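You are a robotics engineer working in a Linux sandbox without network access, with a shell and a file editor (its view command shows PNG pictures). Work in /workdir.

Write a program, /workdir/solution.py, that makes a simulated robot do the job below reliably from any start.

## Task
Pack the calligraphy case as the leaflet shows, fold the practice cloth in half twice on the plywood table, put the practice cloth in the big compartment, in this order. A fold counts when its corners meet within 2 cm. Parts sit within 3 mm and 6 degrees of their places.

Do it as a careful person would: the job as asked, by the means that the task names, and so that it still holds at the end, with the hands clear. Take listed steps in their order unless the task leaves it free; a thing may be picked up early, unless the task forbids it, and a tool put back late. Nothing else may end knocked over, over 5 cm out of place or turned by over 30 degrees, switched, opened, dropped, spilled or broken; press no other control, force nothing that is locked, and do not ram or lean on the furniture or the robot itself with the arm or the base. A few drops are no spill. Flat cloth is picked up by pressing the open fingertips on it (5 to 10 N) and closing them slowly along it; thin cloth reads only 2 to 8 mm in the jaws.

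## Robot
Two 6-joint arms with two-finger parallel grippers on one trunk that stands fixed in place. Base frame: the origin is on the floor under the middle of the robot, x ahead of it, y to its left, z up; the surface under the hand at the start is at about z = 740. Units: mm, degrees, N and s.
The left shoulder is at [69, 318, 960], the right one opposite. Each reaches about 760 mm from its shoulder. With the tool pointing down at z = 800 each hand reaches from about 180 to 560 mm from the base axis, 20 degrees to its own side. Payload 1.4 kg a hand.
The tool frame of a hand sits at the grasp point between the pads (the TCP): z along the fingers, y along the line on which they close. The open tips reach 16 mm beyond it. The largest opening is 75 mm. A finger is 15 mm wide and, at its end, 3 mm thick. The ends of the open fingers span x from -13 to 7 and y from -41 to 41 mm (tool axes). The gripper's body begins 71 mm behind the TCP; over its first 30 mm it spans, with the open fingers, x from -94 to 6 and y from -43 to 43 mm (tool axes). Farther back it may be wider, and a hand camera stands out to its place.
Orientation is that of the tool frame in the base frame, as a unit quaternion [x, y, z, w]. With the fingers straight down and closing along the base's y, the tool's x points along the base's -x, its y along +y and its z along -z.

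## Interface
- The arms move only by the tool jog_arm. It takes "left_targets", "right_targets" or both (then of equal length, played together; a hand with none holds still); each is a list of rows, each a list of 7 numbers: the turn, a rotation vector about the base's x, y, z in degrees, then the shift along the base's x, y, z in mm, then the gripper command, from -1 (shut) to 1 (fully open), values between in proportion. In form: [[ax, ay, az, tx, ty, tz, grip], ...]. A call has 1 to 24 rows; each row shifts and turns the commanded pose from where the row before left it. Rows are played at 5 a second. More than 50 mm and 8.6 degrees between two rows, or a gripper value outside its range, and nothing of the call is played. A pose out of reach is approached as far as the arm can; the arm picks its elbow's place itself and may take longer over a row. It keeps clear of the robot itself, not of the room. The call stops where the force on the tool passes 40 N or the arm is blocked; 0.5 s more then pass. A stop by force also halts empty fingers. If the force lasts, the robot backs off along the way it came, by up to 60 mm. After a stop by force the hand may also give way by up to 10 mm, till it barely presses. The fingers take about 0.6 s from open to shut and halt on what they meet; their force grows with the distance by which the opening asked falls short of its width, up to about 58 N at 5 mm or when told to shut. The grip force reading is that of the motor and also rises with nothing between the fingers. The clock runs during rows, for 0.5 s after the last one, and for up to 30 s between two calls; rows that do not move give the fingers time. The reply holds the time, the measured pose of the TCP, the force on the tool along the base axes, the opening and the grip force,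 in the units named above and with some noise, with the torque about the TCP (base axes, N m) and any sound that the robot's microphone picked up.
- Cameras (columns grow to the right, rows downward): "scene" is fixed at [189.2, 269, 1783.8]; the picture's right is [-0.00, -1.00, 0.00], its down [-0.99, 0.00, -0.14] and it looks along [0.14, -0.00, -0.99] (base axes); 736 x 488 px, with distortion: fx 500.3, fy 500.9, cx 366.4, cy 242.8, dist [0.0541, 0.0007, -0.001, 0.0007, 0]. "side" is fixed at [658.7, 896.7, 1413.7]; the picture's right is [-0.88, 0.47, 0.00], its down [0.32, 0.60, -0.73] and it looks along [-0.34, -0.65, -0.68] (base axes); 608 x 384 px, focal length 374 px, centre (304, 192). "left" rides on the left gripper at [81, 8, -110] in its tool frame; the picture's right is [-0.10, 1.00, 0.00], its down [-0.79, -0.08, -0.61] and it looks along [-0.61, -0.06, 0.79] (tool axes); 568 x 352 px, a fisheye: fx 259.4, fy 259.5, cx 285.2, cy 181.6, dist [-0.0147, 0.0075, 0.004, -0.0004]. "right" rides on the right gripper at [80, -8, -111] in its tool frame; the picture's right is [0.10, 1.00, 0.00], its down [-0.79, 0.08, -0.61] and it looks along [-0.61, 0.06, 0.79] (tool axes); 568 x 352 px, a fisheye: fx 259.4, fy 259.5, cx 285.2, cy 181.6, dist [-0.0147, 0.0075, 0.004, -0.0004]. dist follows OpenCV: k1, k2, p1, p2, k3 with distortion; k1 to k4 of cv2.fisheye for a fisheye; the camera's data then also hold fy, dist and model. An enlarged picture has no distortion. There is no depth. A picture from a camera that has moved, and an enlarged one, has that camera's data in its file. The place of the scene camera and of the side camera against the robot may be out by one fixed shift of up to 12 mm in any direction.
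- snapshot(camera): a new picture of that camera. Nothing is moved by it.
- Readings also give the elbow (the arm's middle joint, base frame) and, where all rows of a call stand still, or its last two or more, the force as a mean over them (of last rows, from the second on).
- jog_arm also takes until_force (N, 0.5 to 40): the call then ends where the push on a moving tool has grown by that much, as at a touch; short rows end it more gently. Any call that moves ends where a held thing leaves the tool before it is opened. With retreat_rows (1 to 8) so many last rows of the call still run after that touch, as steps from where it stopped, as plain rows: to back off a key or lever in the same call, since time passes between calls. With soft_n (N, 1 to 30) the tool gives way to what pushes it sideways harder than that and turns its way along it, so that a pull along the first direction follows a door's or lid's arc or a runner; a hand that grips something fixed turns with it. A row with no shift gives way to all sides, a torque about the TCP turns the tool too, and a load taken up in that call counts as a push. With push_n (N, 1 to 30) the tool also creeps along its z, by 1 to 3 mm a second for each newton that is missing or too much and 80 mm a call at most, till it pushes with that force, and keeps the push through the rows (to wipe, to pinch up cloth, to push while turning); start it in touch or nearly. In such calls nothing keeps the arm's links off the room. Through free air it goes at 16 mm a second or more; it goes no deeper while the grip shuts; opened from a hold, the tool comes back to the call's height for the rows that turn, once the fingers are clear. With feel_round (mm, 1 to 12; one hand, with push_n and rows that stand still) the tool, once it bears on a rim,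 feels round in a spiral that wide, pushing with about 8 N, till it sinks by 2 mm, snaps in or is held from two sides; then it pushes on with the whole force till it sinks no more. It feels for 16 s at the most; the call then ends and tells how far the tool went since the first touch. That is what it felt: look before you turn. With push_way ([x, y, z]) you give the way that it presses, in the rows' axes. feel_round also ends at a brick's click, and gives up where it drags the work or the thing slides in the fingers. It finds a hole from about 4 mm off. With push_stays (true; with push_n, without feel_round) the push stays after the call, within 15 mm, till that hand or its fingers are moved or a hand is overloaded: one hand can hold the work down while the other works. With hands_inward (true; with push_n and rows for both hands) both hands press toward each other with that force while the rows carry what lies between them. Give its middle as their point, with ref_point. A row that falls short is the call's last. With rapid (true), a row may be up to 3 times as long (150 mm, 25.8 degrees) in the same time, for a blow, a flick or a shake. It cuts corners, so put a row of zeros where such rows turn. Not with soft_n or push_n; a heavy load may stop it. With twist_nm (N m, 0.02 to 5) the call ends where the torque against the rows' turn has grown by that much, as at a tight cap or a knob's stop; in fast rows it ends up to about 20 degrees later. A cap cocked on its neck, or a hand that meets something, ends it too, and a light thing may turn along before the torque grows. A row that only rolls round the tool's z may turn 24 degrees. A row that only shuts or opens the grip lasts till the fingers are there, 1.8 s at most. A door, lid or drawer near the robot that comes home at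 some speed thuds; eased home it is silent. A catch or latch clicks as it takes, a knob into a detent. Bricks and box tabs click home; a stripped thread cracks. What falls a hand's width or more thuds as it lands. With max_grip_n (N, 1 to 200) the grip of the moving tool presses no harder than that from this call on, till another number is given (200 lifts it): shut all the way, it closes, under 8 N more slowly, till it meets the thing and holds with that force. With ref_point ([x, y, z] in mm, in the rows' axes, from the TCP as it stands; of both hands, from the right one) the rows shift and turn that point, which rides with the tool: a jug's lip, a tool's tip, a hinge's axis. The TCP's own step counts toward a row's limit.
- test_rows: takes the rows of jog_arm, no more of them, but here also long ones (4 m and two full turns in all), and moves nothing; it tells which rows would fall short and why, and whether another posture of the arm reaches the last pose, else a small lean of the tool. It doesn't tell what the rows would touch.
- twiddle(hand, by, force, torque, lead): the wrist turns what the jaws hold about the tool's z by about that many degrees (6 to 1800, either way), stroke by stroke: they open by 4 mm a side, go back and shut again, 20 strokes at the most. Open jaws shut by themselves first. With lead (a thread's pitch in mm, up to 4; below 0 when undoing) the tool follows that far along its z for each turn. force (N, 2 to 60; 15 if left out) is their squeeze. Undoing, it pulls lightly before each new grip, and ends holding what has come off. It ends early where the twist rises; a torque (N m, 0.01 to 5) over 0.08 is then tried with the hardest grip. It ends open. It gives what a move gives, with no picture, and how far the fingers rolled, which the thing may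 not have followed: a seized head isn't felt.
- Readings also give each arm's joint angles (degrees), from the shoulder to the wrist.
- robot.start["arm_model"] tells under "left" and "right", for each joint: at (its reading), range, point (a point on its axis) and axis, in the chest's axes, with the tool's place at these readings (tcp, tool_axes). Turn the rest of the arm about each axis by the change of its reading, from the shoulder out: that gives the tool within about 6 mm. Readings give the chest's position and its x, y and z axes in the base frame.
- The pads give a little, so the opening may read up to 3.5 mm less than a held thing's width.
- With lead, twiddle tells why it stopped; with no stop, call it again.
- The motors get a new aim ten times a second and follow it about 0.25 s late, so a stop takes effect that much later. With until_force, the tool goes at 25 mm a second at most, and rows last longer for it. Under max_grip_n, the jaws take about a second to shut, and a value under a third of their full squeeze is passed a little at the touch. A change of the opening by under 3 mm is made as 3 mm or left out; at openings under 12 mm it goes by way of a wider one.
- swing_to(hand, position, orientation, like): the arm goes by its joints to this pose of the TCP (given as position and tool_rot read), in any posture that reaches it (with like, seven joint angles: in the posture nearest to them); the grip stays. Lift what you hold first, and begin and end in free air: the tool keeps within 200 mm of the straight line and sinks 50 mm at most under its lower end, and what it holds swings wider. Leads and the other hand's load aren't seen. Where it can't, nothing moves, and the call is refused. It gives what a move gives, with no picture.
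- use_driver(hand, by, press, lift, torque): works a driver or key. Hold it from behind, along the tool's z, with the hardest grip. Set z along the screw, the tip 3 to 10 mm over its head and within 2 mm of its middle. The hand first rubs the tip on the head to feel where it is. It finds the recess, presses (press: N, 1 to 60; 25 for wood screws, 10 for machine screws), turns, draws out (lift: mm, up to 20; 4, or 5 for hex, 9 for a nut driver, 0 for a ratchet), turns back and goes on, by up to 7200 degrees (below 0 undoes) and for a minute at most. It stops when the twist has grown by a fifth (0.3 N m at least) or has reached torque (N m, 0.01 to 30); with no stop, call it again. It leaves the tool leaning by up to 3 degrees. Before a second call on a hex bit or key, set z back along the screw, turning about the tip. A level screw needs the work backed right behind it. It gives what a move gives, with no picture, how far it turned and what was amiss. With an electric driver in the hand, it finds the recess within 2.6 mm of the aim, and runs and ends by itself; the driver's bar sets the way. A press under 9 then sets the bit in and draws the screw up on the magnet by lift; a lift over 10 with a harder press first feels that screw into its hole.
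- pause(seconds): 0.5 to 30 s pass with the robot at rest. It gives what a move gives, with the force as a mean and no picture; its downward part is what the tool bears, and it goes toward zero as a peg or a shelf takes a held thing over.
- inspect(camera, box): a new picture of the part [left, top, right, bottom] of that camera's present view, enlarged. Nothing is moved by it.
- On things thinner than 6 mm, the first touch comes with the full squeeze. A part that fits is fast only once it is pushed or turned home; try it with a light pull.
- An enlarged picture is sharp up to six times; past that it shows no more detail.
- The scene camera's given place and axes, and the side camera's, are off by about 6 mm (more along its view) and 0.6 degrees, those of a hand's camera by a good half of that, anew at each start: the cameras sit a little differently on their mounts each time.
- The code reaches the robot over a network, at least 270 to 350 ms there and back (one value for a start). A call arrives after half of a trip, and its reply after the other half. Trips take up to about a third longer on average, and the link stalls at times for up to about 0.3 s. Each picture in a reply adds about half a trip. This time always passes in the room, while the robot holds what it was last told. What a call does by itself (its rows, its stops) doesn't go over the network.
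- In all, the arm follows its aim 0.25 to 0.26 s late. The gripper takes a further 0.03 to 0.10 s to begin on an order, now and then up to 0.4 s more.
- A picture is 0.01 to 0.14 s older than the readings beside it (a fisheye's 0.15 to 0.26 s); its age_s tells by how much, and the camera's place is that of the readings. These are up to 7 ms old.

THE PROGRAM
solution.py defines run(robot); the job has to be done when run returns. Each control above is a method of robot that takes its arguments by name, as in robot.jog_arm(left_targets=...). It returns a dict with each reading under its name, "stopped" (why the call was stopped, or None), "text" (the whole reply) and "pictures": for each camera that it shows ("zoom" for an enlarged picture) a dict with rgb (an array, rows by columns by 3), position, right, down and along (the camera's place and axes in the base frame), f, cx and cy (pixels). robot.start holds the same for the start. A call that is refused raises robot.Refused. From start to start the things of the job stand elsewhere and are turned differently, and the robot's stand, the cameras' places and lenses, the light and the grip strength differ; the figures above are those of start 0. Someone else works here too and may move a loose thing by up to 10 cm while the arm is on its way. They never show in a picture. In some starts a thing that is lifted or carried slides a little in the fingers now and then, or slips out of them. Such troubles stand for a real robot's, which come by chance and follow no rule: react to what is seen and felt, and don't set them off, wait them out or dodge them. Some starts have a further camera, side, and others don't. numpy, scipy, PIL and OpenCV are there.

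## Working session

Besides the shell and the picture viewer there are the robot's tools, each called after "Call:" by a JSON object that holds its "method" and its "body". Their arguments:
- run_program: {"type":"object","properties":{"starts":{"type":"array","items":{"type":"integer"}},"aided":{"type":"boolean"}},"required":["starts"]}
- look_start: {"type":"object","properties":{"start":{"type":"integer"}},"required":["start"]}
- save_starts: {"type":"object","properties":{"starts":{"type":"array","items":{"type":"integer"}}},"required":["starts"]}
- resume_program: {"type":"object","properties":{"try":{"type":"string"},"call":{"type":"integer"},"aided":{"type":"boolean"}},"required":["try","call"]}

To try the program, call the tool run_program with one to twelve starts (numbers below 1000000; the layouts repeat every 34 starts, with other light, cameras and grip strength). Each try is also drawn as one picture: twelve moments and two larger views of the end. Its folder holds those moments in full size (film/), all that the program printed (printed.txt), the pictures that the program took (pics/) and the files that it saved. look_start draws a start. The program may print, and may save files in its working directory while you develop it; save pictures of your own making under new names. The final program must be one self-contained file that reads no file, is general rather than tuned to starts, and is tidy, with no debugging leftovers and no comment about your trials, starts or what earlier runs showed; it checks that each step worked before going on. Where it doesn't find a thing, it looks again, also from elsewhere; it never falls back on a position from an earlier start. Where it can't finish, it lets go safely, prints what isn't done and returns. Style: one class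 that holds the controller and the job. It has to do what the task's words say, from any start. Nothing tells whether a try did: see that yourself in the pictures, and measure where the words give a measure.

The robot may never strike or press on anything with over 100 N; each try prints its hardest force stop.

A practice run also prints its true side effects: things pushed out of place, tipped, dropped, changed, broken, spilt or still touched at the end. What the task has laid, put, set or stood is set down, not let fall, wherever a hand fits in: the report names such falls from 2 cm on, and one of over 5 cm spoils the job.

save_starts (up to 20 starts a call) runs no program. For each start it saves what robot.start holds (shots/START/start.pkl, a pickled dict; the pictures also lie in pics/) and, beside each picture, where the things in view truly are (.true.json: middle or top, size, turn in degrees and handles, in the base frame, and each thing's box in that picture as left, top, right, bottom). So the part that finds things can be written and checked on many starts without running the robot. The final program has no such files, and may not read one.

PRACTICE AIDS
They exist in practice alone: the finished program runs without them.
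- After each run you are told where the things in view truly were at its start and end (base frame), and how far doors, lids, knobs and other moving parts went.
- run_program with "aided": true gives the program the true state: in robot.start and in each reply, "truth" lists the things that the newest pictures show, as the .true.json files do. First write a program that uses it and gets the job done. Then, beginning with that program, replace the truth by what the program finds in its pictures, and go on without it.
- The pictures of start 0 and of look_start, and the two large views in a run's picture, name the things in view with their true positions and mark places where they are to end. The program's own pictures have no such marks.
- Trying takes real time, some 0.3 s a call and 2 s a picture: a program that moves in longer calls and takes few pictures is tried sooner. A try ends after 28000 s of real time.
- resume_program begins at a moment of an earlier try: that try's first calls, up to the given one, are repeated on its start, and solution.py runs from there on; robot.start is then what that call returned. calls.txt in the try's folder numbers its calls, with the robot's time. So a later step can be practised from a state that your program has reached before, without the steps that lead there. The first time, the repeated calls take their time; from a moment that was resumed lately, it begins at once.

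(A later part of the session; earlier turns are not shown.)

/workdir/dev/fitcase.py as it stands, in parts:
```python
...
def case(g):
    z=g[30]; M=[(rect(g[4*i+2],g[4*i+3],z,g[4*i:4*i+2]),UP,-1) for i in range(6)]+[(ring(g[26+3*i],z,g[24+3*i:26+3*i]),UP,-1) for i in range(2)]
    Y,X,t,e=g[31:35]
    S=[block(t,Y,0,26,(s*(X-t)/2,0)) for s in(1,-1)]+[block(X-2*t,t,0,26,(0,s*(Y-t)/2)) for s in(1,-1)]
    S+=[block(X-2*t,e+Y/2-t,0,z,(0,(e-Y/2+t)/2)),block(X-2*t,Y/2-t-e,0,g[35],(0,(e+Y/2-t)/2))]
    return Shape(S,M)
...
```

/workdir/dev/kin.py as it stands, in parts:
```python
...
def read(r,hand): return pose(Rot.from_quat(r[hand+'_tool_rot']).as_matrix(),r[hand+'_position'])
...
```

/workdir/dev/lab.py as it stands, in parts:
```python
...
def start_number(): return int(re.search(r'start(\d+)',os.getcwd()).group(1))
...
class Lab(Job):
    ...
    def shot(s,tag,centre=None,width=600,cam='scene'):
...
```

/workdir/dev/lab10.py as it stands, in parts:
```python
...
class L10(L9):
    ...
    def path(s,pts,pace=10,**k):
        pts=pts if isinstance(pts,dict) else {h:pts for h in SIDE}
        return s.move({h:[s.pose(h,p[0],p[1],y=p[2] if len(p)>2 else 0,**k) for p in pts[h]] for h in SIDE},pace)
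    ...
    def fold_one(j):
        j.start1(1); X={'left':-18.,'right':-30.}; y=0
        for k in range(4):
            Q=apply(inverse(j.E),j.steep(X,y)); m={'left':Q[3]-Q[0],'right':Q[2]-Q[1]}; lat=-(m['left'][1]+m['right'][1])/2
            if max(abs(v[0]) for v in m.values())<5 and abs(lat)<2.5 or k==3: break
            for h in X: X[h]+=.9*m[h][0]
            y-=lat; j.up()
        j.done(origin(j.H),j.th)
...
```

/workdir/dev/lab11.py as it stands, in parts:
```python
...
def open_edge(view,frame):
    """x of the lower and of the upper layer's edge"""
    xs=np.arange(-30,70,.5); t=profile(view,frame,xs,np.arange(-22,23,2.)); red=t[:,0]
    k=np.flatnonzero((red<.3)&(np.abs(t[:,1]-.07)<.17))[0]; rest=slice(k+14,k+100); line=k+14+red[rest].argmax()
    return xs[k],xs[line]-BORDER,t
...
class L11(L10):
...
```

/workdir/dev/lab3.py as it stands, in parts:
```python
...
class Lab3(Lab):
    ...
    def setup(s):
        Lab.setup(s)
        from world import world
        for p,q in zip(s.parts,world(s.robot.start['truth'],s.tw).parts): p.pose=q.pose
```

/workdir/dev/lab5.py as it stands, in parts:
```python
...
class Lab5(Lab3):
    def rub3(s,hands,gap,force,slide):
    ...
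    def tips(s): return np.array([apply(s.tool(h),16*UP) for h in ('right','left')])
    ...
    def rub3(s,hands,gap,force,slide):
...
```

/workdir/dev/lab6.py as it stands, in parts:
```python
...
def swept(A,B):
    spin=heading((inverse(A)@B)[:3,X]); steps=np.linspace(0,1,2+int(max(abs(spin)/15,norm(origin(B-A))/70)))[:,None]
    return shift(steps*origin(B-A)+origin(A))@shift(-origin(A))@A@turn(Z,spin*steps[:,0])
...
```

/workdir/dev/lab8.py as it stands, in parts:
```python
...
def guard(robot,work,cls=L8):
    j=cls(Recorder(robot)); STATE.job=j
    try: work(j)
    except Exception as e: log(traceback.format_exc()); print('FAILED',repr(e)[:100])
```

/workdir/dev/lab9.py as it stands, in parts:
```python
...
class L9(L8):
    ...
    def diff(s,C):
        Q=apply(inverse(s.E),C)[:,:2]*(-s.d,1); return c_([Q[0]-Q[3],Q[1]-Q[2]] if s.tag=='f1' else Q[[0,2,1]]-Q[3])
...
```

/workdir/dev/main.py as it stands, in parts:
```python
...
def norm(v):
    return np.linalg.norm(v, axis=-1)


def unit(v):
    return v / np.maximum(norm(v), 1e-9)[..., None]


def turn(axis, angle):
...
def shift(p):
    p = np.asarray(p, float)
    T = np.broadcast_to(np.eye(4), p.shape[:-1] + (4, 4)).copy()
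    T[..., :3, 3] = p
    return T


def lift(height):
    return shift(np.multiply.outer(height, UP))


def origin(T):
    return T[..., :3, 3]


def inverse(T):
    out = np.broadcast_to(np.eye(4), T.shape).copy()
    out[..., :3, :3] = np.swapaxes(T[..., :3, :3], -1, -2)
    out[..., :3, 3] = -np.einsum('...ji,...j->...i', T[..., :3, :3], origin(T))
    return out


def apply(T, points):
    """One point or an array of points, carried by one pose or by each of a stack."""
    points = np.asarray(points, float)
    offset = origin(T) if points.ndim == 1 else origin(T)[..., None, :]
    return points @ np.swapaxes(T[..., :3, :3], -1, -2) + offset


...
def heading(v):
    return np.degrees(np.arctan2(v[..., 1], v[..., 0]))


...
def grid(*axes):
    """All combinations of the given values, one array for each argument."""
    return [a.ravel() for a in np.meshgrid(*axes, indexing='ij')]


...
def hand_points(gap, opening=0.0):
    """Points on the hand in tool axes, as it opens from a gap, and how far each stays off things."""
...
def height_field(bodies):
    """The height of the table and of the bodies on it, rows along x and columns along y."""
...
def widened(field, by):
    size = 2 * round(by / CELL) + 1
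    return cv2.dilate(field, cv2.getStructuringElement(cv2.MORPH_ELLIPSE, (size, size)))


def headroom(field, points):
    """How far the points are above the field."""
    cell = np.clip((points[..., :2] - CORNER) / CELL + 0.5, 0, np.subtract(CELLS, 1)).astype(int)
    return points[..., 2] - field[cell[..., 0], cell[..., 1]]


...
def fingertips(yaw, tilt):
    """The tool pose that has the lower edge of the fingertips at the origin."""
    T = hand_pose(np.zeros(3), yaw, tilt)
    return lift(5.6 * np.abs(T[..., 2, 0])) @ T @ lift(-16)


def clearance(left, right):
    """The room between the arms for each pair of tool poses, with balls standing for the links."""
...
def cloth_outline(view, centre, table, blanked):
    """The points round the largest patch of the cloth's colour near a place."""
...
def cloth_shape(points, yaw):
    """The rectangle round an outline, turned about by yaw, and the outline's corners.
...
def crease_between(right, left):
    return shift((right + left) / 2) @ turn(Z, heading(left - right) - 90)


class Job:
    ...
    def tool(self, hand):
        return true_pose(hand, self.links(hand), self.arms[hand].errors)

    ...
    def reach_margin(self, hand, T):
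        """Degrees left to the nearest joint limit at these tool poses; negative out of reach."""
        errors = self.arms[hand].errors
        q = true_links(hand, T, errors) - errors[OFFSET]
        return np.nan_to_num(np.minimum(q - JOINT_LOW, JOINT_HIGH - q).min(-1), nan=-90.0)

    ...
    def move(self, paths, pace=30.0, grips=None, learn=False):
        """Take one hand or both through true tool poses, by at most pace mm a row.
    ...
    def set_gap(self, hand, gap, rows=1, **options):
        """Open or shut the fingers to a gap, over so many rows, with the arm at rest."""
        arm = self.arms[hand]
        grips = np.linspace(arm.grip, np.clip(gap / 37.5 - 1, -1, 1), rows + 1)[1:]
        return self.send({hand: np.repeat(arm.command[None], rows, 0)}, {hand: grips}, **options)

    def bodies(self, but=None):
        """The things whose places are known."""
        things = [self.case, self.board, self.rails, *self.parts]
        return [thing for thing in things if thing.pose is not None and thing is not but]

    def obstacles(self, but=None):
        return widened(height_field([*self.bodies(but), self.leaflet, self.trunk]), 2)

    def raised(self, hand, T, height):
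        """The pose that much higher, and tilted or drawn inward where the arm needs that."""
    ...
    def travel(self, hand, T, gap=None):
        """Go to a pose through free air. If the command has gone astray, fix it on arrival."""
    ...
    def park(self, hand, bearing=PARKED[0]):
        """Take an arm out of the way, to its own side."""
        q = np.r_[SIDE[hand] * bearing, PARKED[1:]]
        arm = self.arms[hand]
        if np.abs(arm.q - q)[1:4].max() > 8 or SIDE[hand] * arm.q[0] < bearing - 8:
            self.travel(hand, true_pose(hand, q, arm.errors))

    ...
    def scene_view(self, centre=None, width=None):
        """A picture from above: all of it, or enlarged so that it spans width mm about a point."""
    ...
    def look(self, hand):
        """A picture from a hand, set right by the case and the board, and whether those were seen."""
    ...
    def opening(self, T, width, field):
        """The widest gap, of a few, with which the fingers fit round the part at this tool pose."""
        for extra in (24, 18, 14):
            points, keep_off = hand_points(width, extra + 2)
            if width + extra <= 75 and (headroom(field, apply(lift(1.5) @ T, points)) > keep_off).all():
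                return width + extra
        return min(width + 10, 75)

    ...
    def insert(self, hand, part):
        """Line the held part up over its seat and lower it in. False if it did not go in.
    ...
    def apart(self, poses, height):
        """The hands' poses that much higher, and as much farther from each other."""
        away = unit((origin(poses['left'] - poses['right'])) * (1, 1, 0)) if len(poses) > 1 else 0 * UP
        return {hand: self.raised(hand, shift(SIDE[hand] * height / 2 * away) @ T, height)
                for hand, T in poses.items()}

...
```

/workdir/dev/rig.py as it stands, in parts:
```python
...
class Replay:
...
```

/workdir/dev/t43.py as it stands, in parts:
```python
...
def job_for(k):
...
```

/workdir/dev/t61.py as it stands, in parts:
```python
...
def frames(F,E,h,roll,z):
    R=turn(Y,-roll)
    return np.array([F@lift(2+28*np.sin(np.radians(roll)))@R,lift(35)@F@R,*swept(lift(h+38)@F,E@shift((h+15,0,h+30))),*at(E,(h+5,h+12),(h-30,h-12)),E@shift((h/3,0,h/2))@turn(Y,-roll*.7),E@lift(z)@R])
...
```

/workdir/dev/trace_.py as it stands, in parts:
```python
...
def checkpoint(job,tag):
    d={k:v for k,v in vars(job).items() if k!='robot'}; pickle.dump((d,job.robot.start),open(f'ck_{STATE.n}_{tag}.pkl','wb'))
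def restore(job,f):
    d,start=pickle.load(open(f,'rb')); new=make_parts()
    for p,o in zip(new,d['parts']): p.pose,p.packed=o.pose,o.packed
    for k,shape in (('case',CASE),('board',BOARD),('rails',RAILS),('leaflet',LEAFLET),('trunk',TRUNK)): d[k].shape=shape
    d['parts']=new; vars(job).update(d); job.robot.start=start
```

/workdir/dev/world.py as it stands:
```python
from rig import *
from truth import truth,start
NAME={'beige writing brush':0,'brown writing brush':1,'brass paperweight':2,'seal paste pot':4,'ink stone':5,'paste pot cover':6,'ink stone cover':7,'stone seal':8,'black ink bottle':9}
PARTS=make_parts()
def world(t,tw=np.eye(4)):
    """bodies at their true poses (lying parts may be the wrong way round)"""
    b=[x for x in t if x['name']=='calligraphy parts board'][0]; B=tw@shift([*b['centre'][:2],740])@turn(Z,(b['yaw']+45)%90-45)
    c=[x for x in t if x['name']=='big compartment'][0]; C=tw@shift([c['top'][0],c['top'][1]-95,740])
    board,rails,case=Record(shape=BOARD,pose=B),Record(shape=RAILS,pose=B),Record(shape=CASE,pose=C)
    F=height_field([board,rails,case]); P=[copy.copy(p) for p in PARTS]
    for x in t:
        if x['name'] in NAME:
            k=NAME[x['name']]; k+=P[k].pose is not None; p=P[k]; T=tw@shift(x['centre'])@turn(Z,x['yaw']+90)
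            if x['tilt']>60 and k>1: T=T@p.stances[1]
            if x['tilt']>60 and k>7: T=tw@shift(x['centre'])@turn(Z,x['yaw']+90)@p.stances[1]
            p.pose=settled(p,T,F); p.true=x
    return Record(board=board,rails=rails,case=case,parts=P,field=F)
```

View /workdir/view/a.png

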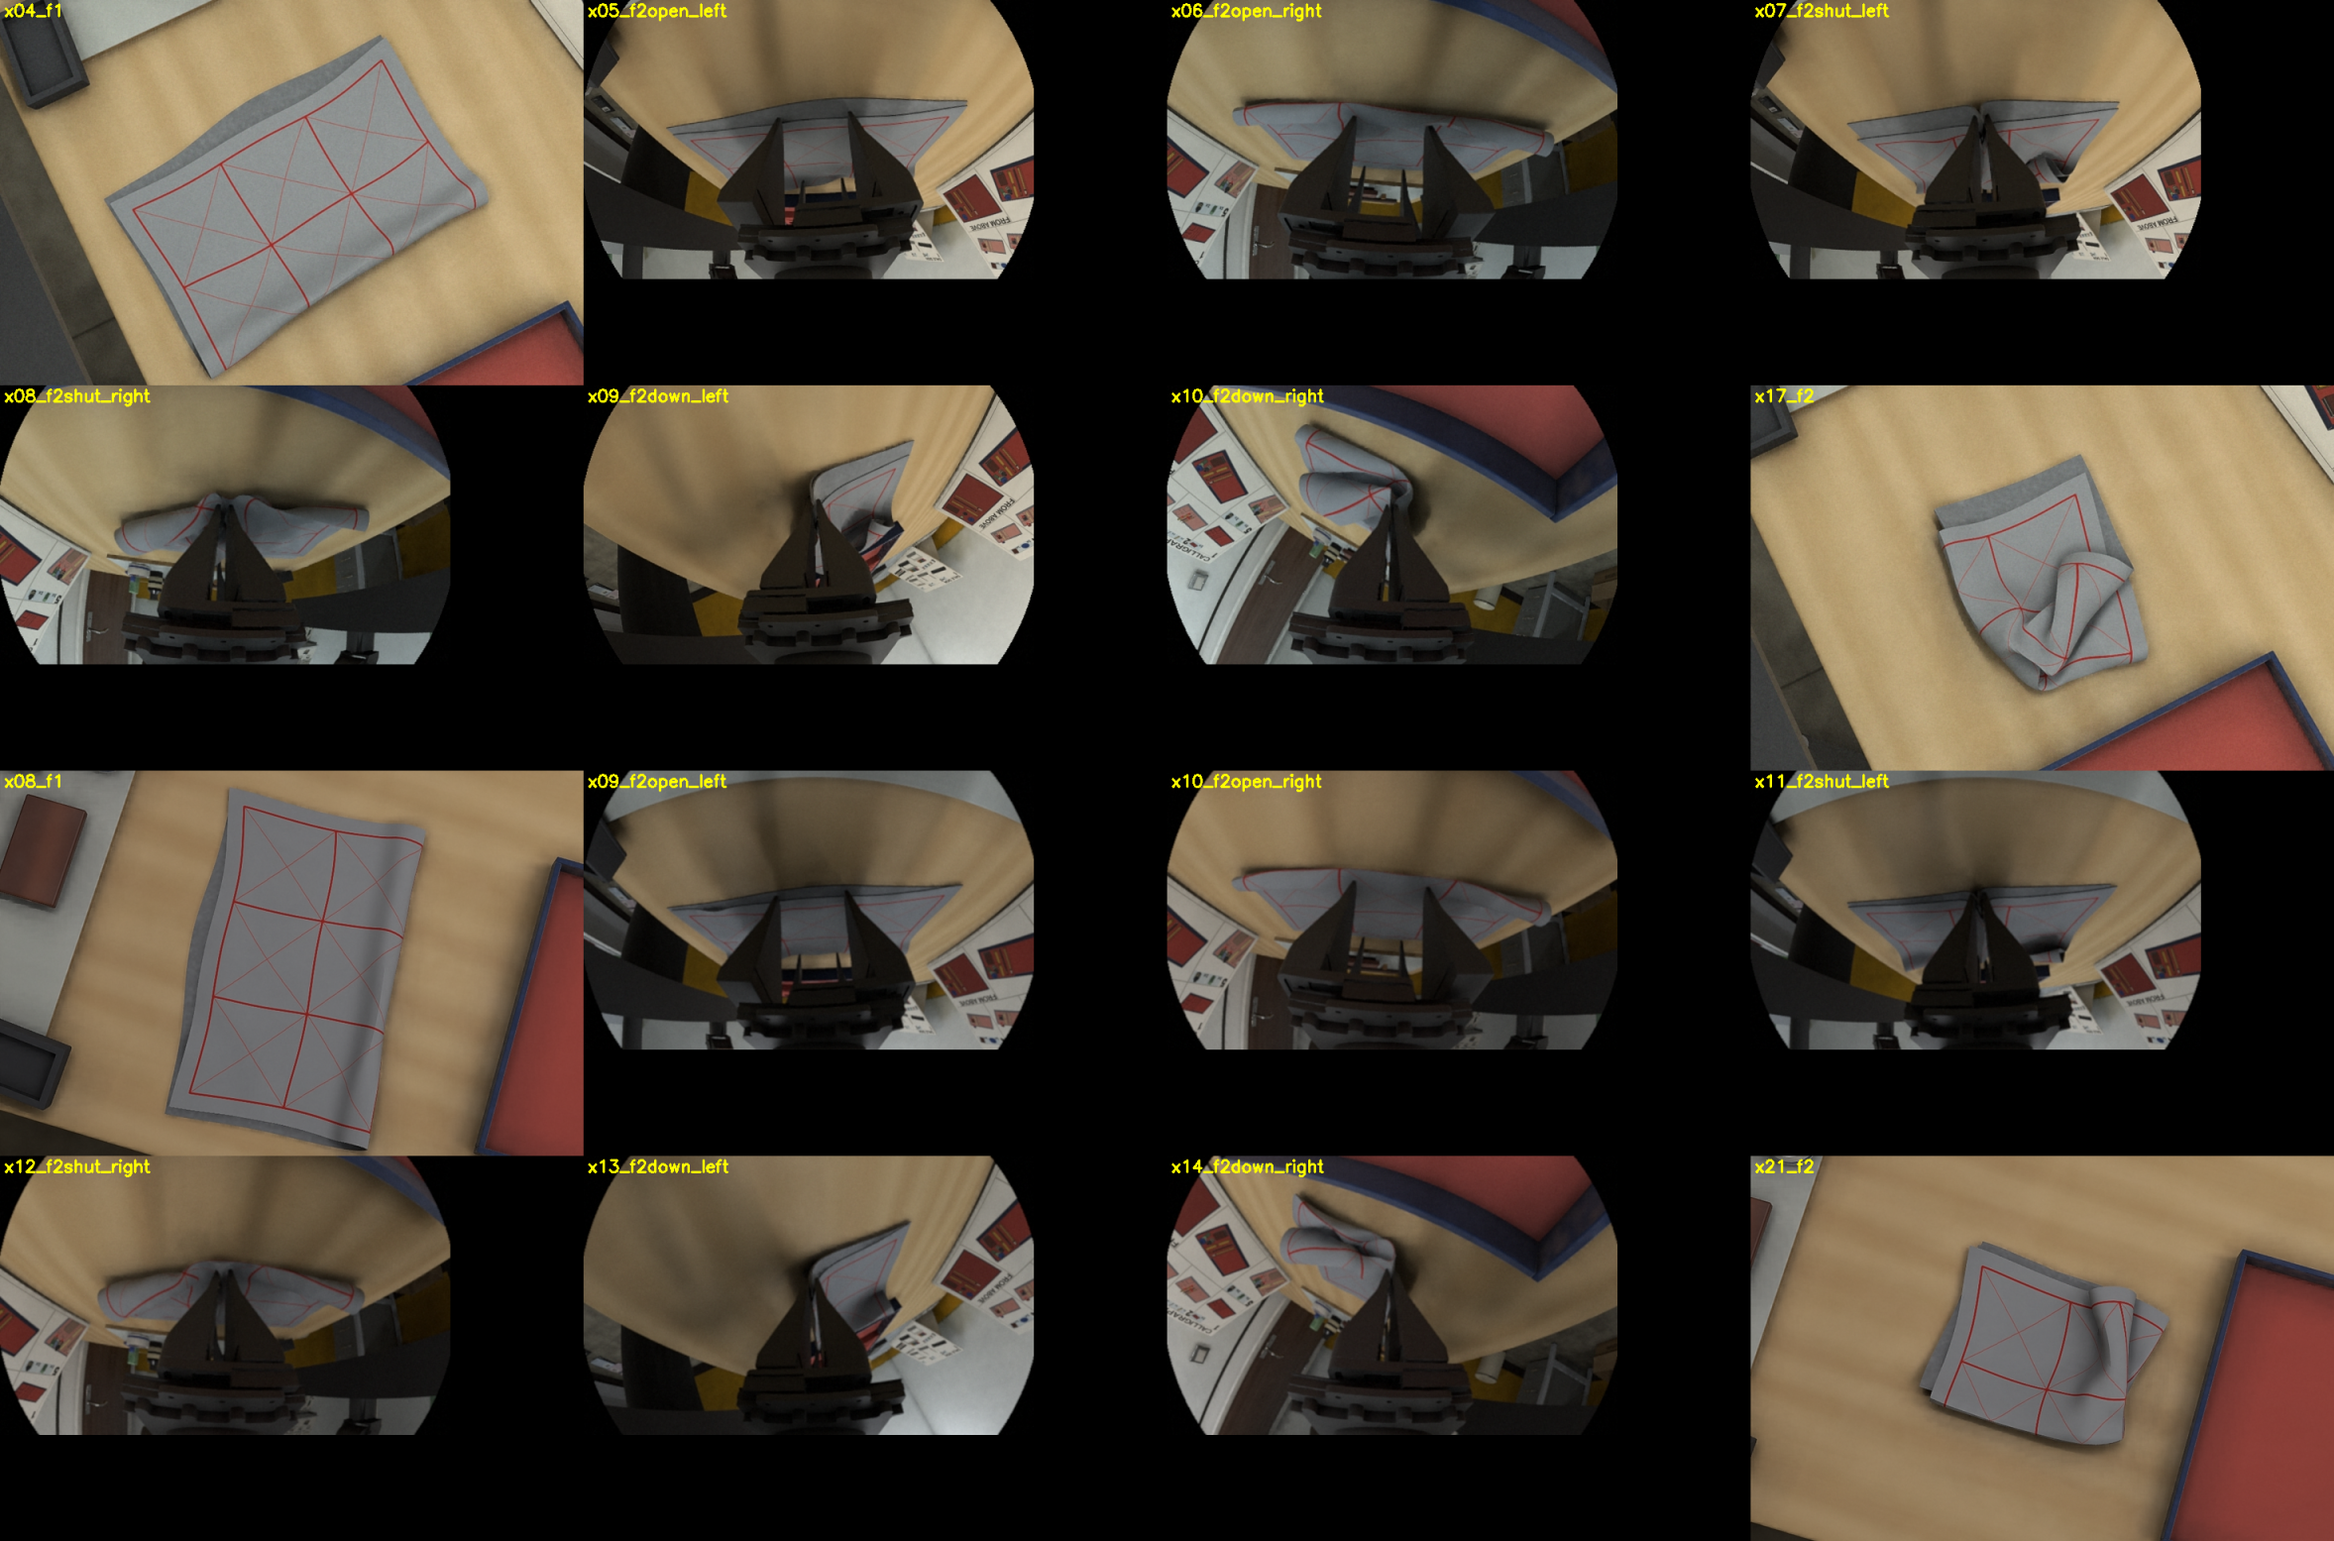

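```bash
cd /workdir; cat dev/t43.py | head -30; cat > dev/lab12.py <<'EOF'
from lab11 import *
def lined(F,span): return {h:np.array(F)@shift((0,SIDE[h]*span/2,0)) for h in SIDE}
class L12(L11):
    def postures2(self,hand,end,spin,field,last):
        tilt,roll=grid(np.arange(-45,46,5),[0] if last is None else np.arange(-60,61,5))
        T=end@turn(Y,roll)@fingertips(spin,tilt)
        margin=np.minimum(self.reach_margin(hand,T),self.reach_margin(hand,lift(12)@T))
        cost=(tilt/20)**2+(roll/12)**2+np.maximum(0,9-margin)
        if last is not None: cost+=((tilt-last[0])/12)**2+((roll-last[1])/20)**2
        best=np.flatnonzero(margin>2.5); best=best[cost[best].argsort()[:80]]
        points,keep_off=hand_points(0,75 if last is None else 30)
        room=(headroom(field,apply(T[best],points))-keep_off)[:,points[:,2]<5].min(1,initial=99)
        cost=(cost[best]+np.maximum(0,6-room))[room>0]; best=best[room>0]
        return Record(poses=T[best],costs=cost,angles=np.c_[tilt,roll][best])
    def duet2(self,frames,before=None):
        field=np.maximum(self.obstacles(),widened(height_field([self.trunk]),12)); best=Record(cost=np.inf)
        for spins in ([before.spins] if before else zip(*grid((90,-90),(90,-90)))):
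            plan=Record(cost=0,paths={h:[] for h in SIDE},spins=spins,last=before.last if before else [None,None],angles=[])
            for ends in zip(frames['left'],frames['right']):
                left,right=both=[self.postures2(*a,field,l) for *a,l in zip(SIDE,ends,spins,plan.last)]
                room=clearance(left.poses,right.poses); costs=left.costs[:,None]+right.costs+np.maximum(0,35-room)/2; costs[~(room>8)]=np.inf
                plan.cost+=costs.min(initial=np.inf)*(3 if plan.last[0] is None else 1)
                if plan.cost>=best.cost: break
                chosen=np.unravel_index(costs.argmin(),costs.shape)
                for h,o,k in zip(SIDE,both,chosen): plan.paths[h].append(o.poses[k])
                plan.last=[o.angles[k] for o,k in zip(both,chosen)]; plan.angles.append(np.r_[tuple(plan.last)])
            best=min(best,plan,key=lambda p:p.cost)
        return best
EOF
cat > dev/t70.py <<'EOF'
from lab12 import *
from t43 import job_for
import time
j=job_for(3); j.__class__=L12
cx,cy=origin(j.case.pose)[:2]
t=time.time()
for lean in (0,45,60):
  for x in (360,420,480,540):
    row=[]
    for z,roll in ((20,40),(20,60),(70,60),(70,80),(130,60),(130,85)):
        E=shift((x,cy+328,741+z)); f=lined([E],150)
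        L=f['left']@turn(Y,-roll); R=f['right']@(turn(X,lean)@turn(Z,90) if lean else turn(Y,-min(roll,25)))
        best=None
        for sp in zip(*grid((90,-90),(90,-90))):
            p=j.duet2({'left':L,'right':R},Record(spins=sp,last=[(0,0),(0,0)]))
            if best is None or p.cost<best.cost: best=p
        row.append(f'{best.cost:.0f}{c_(best.spins)}{c_(best.angles[0])}' if np.isfinite(best.cost) else '-')
    print(lean,x,' '.join(row))
print(time.time()-t)
EOF
cd dev; python t70.py
```

```text
from world import *
import pickle
def job_for(k):
    t=truth(k); W=world(t)
    class R: start=start(k)
    j=Job(R); j.case,j.board,j.rails=W.case,W.board,W.rails; j.leaflet.pose=None
    L=[x for x in t if 'leaflet' in x['name']]
    j.obstacles=lambda but=None: widened(height_field([*j.bodies(but),j.trunk]),2)
    for p in j.parts:
        p.pose=j.seats(p)[0]; p.packed=True
    j.C=np.array([x for x in t if x['name']=='practice cloth'][0]['own_corners'])*[1,1,0]+[0,0,741]
    return j
def ang(p,frames):
    return {h[0]:[int(angle_between(T[:3,2],-UP)) for T in p.paths[h]] for h in SIDE} if np.isfinite(p.cost) else ''
if __name__=='__main__':
  seen=set()
  for k in range(34):
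    j=job_for(k); cx,cy=origin(j.case.pose)[:2].round()
    if (cx,cy) in seen: continue
    seen.add((cx,cy)); C0=shift(j.C.mean(0))@turn(Z,-1.4); out=[]
    x0=max(cx-175,215)
    for th,side in((-90,1),(-90,-1),(-75,1),(-75,-1)):
        # side=+1: flaps toward frame +x = -y (toward the case)
        ext=(274*abs(np.cos(np.radians(th)))+171*abs(np.sin(np.radians(th))))/2; ex=(274*abs(np.sin(np.radians(th)))+171*abs(np.cos(np.radians(th))))/2
        H=shift((x0+ex,cy+188+24+ext,741))@turn(Z,th); E=H@shift((-side*85,0,0))
        p=j.duet(draping(C0,E,171,side),274-28)
        F=H@turn(Z,90); q=j.duet([F],171-32)
        out.append(f'{p.cost:.0f}/{q.cost:.0f}')
    print(k,(int(cx),int(cy)),*out,flush=True)
0 360 12[90,90][-25,5,20,15] 18[90,90][-25,25,20,15] 13[90,90][-30,15,10,10] 20[90,90][-40,20,0,0] 12[90,90][-30,10,10,5] 14[-90,90][-10,10,15,20]
0 420 9[-90,90][20,-10,20,10] 9[-90,90][10,5,20,20] 6[90,90][-20,0,10,10] 10[90,90][-20,20,10,10] 6[90,90][-20,0,10,10] 8[-90,90][0,15,15,20]
0 480 9[-90,90][20,-10,20,10] 8[-90,90][15,5,20,15] 5[90,90][-20,-5,10,5] 7[90,90][-20,15,10,5] 4[90,90][-15,-10,10,5] 5[90,90][-15,15,10,5]
0 540 9[-90,90][20,-10,20,10] 9[-90,90][15,5,25,5] 6[90,90][-15,-10,15,0] 6[90,90][-15,10,15,0] 6[90,90][-15,-10,15,0] 5[90,90][-10,10,15,0]
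45 360 0[-90,-90][0,0,0,0] 1[-90,-90][-5,10,0,0] 0[-90,-90][-5,5,0,0] 5[-90,-90][-10,20,0,0] 0[-90,-90][0,5,0,0] 3[-90,-90][-15,10,0,0]
45 420 0[90,-90][0,0,0,0] 0[-90,-90][0,5,0,0] 0[-90,-90][0,0,0,0] 2[-90,-90][-5,15,0,0] 0[-90,-90][0,0,0,0] 2[-90,-90][-10,10,0,0]
45 480 0[90,-90][0,0,0,5] 0[90,-90][0,5,0,5] 0[90,-90][0,0,0,0] 1[-90,-90][-5,10,0,0] 0[90,-90][0,0,0,0] 1[-90,-90][-5,10,0,0]
45 540 1[90,-90][0,0,10,0] 1[90,-90][0,5,10,0] 0[90,-90][0,0,5,0] 1[-90,-90][0,10,5,0] 0[90,-90][0,0,5,-5] 1[90,-90][0,10,5,-5]
60 360 2[-90,-90][0,0,0,15] 3[-90,-90][-5,10,0,15] 0[-90,-90][-5,5,0,0] 5[-90,-90][-10,20,0,0] 0[-90,-90][0,5,0,0] 3[-90,-90][-15,10,0,0]
60 420 2[90,-90][0,0,0,15] 2[-90,-90][0,5,0,15] 0[-90,-90][0,0,0,0] 2[-90,-90][-5,15,0,0] 0[-90,-90][0,0,0,0] 2[-90,-90][-10,10,0,0]
60 480 2[90,-90][0,0,5,15] 3[90,-90][0,5,5,15] 0[90,-90][0,0,0,0] 1[-90,-90][-5,10,0,0] 0[90,-90][0,0,0,0] 1[-90,-90][-5,10,0,0]
60 540 3[90,-90][0,0,10,15] 3[90,-90][0,5,10,15] 0[90,-90][0,0,0,0] 1[-90,-90][0,10,0,0] 0[90,-90][0,0,0,-5] 1[90,-90][0,10,0,-5]
25.485074758529663
```

```bash
cd /workdir; cat >> dev/lab12.py <<'EOF'
    def run_plan(s,frames,pace):
        plan=s.duet2(frames,s.plan)
        if not np.isfinite(plan.cost): raise RuntimeError('no plan')
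        s.plan=plan; s.move(plan.paths,pace); return plan
    def way(s,pts,pace=8):
        P=np.array(pts,float); B=s.E@shift(np.c_[s.d*(P[:,0]-s.a),0*P[:,0],P[:,1]]); f=lined(B,s.spn)
        return s.run_plan({'left':f['left']@turn(Y,s.d*P[:,2]),'right':f['right']@turn(Y,s.d*np.minimum(P[:,2],s.rroll))@s.rgrip},pace)
    def lay2(s,name,pts):
        s.way([(pts[0][0],s.a+22,pts[0][2])],16); s.robot.pause(seconds=.6); H=s.c('h'); p=s.way(pts); C=s.c('b')
        log('##',name,'hang',s.diff(H),'end',s.diff(C),'roll',c_(np.array(pts)[[1,-1],2]-np.array(p.angles)[[1,-1],1]))
        for h in SIDE: s.shot(s.tag+'down_'+h,cam=h)
        return C
    def up2(s,roll): s.way([(s.a/2,s.a/2+10,roll)],16)
    def start3(j,lean,inner,out=2,gap=50):
        cx,cy=origin(j.case.pose)[:2]; c=j.find_cloth(origin(j.H),j.th); K=c.corners; u=unit(K[1].mean(0)-K[0].mean(0))
        O=shift(K[0].mean(0))@turn(Z,heading(u)); low,top,_=open_edge(j.view,O); P=j.outline; Q=apply(inverse(O),P); spine=Q[np.abs(Q[:,1])<15,0].max()
        left,right=apply(O,(top-out,0,0)),apply(O,(spine-inner,0,0)); span=norm(left-right); F=crease_between(right,left); a=137-gap/2+6
        j.E=j.E2=E=shift((370,cy+188+140,741)); j.d,j.a,j.tag,j.spn=-1,a,'f2',span
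        j.rgrip=turn(Z,90)@turn(Y,-lean) if lean else np.eye(4); j.rroll=0 if lean else 25
        f=lined([F,lift(25)@F,lift(a/2)@F,*swept(lift(a+36)@F,E@shift((a+40,0,a+22)))],span); f['right']=f['right']@j.rgrip
        if lean:
            shut=lift(4)@f['right'][0]; f['right'][0]=shift(u*(inner+6))@f['right'][0]@shift((gap/2,0,0))
        j.plan=plan=j.duet2(f)
        if not np.isfinite(plan.cost): raise RuntimeError('no plan')
        P={h:np.array(p) for h,p in plan.paths.items()}; poses={h:P[h][0] for h in P}
        for h,T in j.apart(poses,80).items(): j.travel(h,T,gap); j.look(h)
        j.move({h:[j.raised(h,T,40),lift(25)@T,lift(8)@T] for h,T in poses.items()},10,learn=True); j.move(poses,4)
        for h in P: j.shot('f2open_'+h,cam=h)
        if lean:
            j.rub3(['left'],gap,10,0); t=np.linspace(0,1,10)[1:]
            j.move({'right':shift(np.outer(t,origin(shut-f['right'][0])))@poses['right']},20,{'right':np.r_[gap*(1-t),0]/37.5-1}); j.set_gap('right',0,2)
            j.rub3(['left'],0,10,0)
        else: j.rub3(poses,0,10,0)
        t=j.tips()
        for h in P: j.shot('f2shut_'+h,cam=h)
        j.move({h:[lift(2)@j.tool(h),P[h][1]] for h in P},8)
        log('## f2 lean',lean,'inner',inner,'edges',low,round(top),spine.round(),'gaps L,R',[j.arms[h].gap for h in SIDE],'x R,L',apply(inverse(F),t)[:,0].round(1),'span',round(span),plan.spins,c_(plan.angles[0]))
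        j.move({h:P[h][2:] for h in P},18); j.robot.pause(seconds=1); G=j.c('hang'); log('## hang',c_(j.tips()[1,2]-G[:,2]),j.diff(G))
        for h in P: j.shot('f2hang_'+h,cam=h)
    def find_cloth(s,near,yaw=0):
        for hand in SIDE: s.park(hand,50)
        inside=near[1]<apply(s.case.pose,(0,188,0))[1]; s.view=s.scene_view(near,640)
        P=cloth_outline(s.view,near,s.table,[s.leaflet,*s.bodies(s.case if inside else None)]); s.outline=np.c_[P,np.full(len(P),741)]
        return cloth_shape(P,yaw)
    def free2(s,near):
        opening(s,24); poses={h:s.tool(h) for h in SIDE}; back={h:shift(s.E[:3,1]*-25)@T if h=='right' and not s.rroll else T@lift(-20) for h,T in poses.items()}; clear=s.apart(back,70)
        s.move({h:[back[h],clear[h]] for h in SIDE},12); log('##',s.tag,'free',s.diff(s.c('free'))); s.see(s.tag,near,0); checkpoint(s,s.tag)
def drag(a,r,more=30): return [(-30,a+8,r),(0,a-20,r),(a/2,a/2,r),(a-15,28,r),(a-15+more,22,r)]
def even(a,r,D=12,end=None): return [(-60,a+12,r),(-40,a-D,r),(20,a-D,r),(D+35,a-D-25,r),(a/2+10,a/2,r),(a-8,20,r if end is None else end)]
EOF
cat > solution.py <<'EOF'
import sys; sys.path.insert(0,'/workdir/dev')
from lab12 import *
def work(j):
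    j.setup(); lean,inner=[(45,18),(30,18),(0,3),(55,16),(45,24),(0,9),(45,12),(35,24)][start_number()//34%8]
    j.fold_one(); j.start3(lean,inner); a=j.a
    for name,pts in [('even40',even(a,40)),('drag70',drag(a,70)),('drag40',drag(a,40))]:
        j.lay2(name,pts); j.up2(50)
    j.lay2('even70',even(a,70,18,50)); j.free2(apply(j.E2,(55,0,0)))
def run(robot): guard(robot,work,L12)
EOF
cat > dev/t71.py <<'EOF'
from lab12 import *
import glob
d='/workdir/runs/033_start139'; ck=glob.glob(d+'/ck_*_f1.pkl')[0]; n=int(ck.split('_')[-2])
for lean,inner in((45,18),(0,3),(55,16),(30,18)):
    R=Replay(d); j=L12.__new__(L12); j.robot=R; restore(j,ck)
    R.k=[k for k,c in enumerate(R.c) if c[0]=='inspect' and k>=n][0]-1
    for m in('park','travel','look','shot','rub3','set_gap'): setattr(j,m,lambda *a,**k:0)
    def mv(paths,*a,**k): assert all(j.reach_margin(h,np.reshape(p,(-1,4,4))).min()>-2.5 for h,p in paths.items())
    j.move=mv; j.c=lambda t:np.zeros((4,3)); R.pause=lambda **k:0
    j.start3(lean,inner); print(lean,j.plan.cost,j.plan.spins,c_(j.plan.angles))
    for pts in(even(j.a,40),drag(j.a,70),even(j.a,70,18,50)): j.lay2('x',pts); print(round(j.plan.cost),c_(j.plan.angles)); j.up2(50)
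EOF
cd dev; python t71.py 2>&1 | tail -30 | cut -c1-250
```

```text
Traceback (most recent call last):
  File "/workdir/dev/t71.py", line 10, in <module>
    j.start3(lean,inner); print(lean,j.plan.cost,j.plan.spins,c_(j.plan.angles))
    ~~~~~~~~^^^^^^^^^^^^
  File "/workdir/dev/lab12.py", line 52, in start3
    if not np.isfinite(plan.cost): raise RuntimeError('no plan')
                                   ^^^^^^^^^^^^^^^^^^^^^^^^^^^^^
RuntimeError: no plan
```

```bash
cd /workdir; grep -n "def hand_points" -A22 src/*.py | cut -d- -f3- | head -40; python - <<'EOF'
s=open('/workdir/dev/lab12.py').read()
s=s.replace("hand_points(0,75 if last is None else 30)","hand_points(0,50 if last is None else 26)").replace("[:,points[:,2]<5]","[:,points[:,2]<-12]")
open('/workdir/dev/lab12.py','w').write(s)
EOF
cd dev; python t71.py 2>&1 | tail -30 | cut -c1-250
```

```text
src/30_things.py:47:def hand_points(gap, opening=0.0):
    """Points on the hand in tool axes, as it opens from a gap, and how far each stays off things."""
    points = []
    for z in (16, 10, 2, -9, -21, -33, -45, -58):
        x0, x1, y0, y1 = (np.interp(-z, -np.array(FINGER)[:, 0], c) for c in np.array(FINGER).T[1:])
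        points += [(x, side * (gap / 2 + y), z) for side in (1, -1)
                   for y in np.linspace(y0 + 1, y1 + opening / 2, 2 + (opening > 14))
                   for x in np.linspace(x0, x1, 2 + int((x1 - x0) / 16))]
    for axes in ((np.linspace(-94, 10, 5), np.linspace(-62, 62, 6), (-64, -120)),
                 ((69, 93), (-20, 0, 20), (-96, -122)), ((-80, -10), (-40, 40), (-190,))):
        points += list(zip(*grid(*axes)))
    points = np.array(points, float)
    return points, np.interp(-points[:, 2], (-16, 60), (0.3, 7))


def grasps(tips, width, spins=(0, 180), angles=np.arange(-30, 53, 7.5), frame=np.eye(4), cost=0.0):
    """Tool poses in a part's axes that close on it with the fingertips at one of the given points.

    The tool is spun about the frame's z from closing along its y, then tilted about the line on
    which it closes. From above, the tips' lower corner is at the point. With a wider range of
    angles the tips go a little beyond it.
    """
    tip, spin, angle = grid(np.arange(len(tips)), spins, angles)
17 [[0,0,5,0],[0,5,5,0],[10,10,5,0],[10,25,5,0],[5,35,5,0]]
[  1     0] ## x hang [[0,0],[0,0],[0,0]] end [[0,0],[0,0],[0,0]] roll [70,40]
5 [[5,0,10,0],[5,0,5,0],[5,5,5,0],[5,10,5,0],[10,15,5,0],[5,10,5,0]]
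[  1     0] ## f2 lean 0 inner 3 edges -7.5 4 163.0 gaps L,R [30.4, 30.4] x R,L [-201.7 -108.1] span 158 (np.int64(-90), np.int64(90)) [25,0,25,0]
[  1     0] ## hang [985,985,985,985] [[0,0],[0,0],[0,0]]
0 30.84722222222222 (np.int64(-90), np.int64(90)) [[25,0,25,0],[25,0,25,0],[25,0,25,0],[25,0,25,0],[25,0,25,-5],[20,0,30,-5],[15,-5,35,-10]]
[  1     0] ## x hang [[0,0],[0,0],[0,0]] end [[0,0],[0,0],[0,0]] roll [40,40]
17 [[15,0,30,0],[15,0,30,0],[15,0,30,0],[15,0,30,0],[15,0,30,0],[15,0,30,0]]
[  1     0] ## x hang [[0,0],[0,0],[0,0]] end [[0,0],[0,0],[0,0]] roll [65,45]
23 [[10,0,20,0],[10,5,20,5],[10,10,20,10],[0,15,30,15],[0,25,40,10]]
[  1     0] ## x hang [[0,0],[0,0],[0,0]] end [[0,0],[0,0],[0,0]] roll [70,40]
16 [[10,0,20,0],[10,0,20,0],[10,5,20,5],[15,10,20,5],[10,10,20,10],[15,10,30,5]]
[  1     0] ## f2 lean 55 inner 16 edges -7.5 4 163.0 gaps L,R [30.4, 30.4] x R,L [-201.7 -108.1] span 145 (np.int64(90), np.int64(-90)) [0,0,0,0]
[  1     0] ## hang [985,985,985,985] [[0,0],[0,0],[0,0]]
55 0.23611111111111113 (np.int64(90), np.int64(-90)) [[0,0,0,0],[0,0,0,0],[0,0,0,0],[0,0,0,0],[0,0,0,0],[0,0,0,0],[0,-5,0,0]]
[  1     0] ## x hang [[0,0],[0,0],[0,0]] end [[0,0],[0,0],[0,0]] roll [40,40]
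2 [[0,0,5,0],[0,0,5,0],[0,0,5,0],[0,0,5,0],[0,0,5,0],[5,0,5,10]]
[  1     0] ## x hang [[0,0],[0,0],[0,0]] end [[0,0],[0,0],[0,0]] roll [65,35]
17 [[5,0,5,0],[5,5,5,0],[10,10,5,0],[10,25,5,5],[5,35,5,10]]
[  1     0] ## x hang [[0,0],[0,0],[0,0]] end [[0,0],[0,0],[0,0]] roll [70,40]
6 [[5,0,5,0],[5,0,5,0],[5,5,5,0],[5,10,5,0],[10,15,5,0],[5,10,5,10]]
[  1     0] ## f2 lean 30 inner 18 edges -7.5 4 163.0 gaps L,R [30.4, 30.4] x R,L [-201.7 -108.1] span 143 (np.int64(-90), np.int64(-90)) [0,0,0,0]
[  1     0] ## hang [985,985,985,985] [[0,0],[0,0],[0,0]]
30 2.2269369551756455 (np.int64(-90), np.int64(-90)) [[0,0,0,0],[0,0,0,0],[0,0,0,0],[0,0,0,0],[0,0,0,0],[0,0,5,-5],[5,-5,10,-10]]
[  1     0] ## x hang [[0,0],[0,0],[0,0]] end [[0,0],[0,0],[0,0]] roll [40,40]
2 [[5,0,15,-5],[5,0,10,-5],[5,0,5,0],[5,0,5,0],[5,0,5,0],[5,0,5,0]]
[  1     0] ## x hang [[0,0],[0,0],[0,0]] end [[0,0],[0,0],[0,0]] roll [70,45]
9 [[5,0,10,-5],[5,0,5,0],[-5,5,5,0],[-5,15,0,0],[0,25,0,0]]
[  1     0] ## x hang [[0,0],[0,0],[0,0]] end [[0,0],[0,0],[0,0]] roll [70,50]
3 [[0,0,15,-5],[0,0,10,-5],[0,0,5,0],[0,5,5,0],[-5,5,5,0],[-5,0,0,0]]
```

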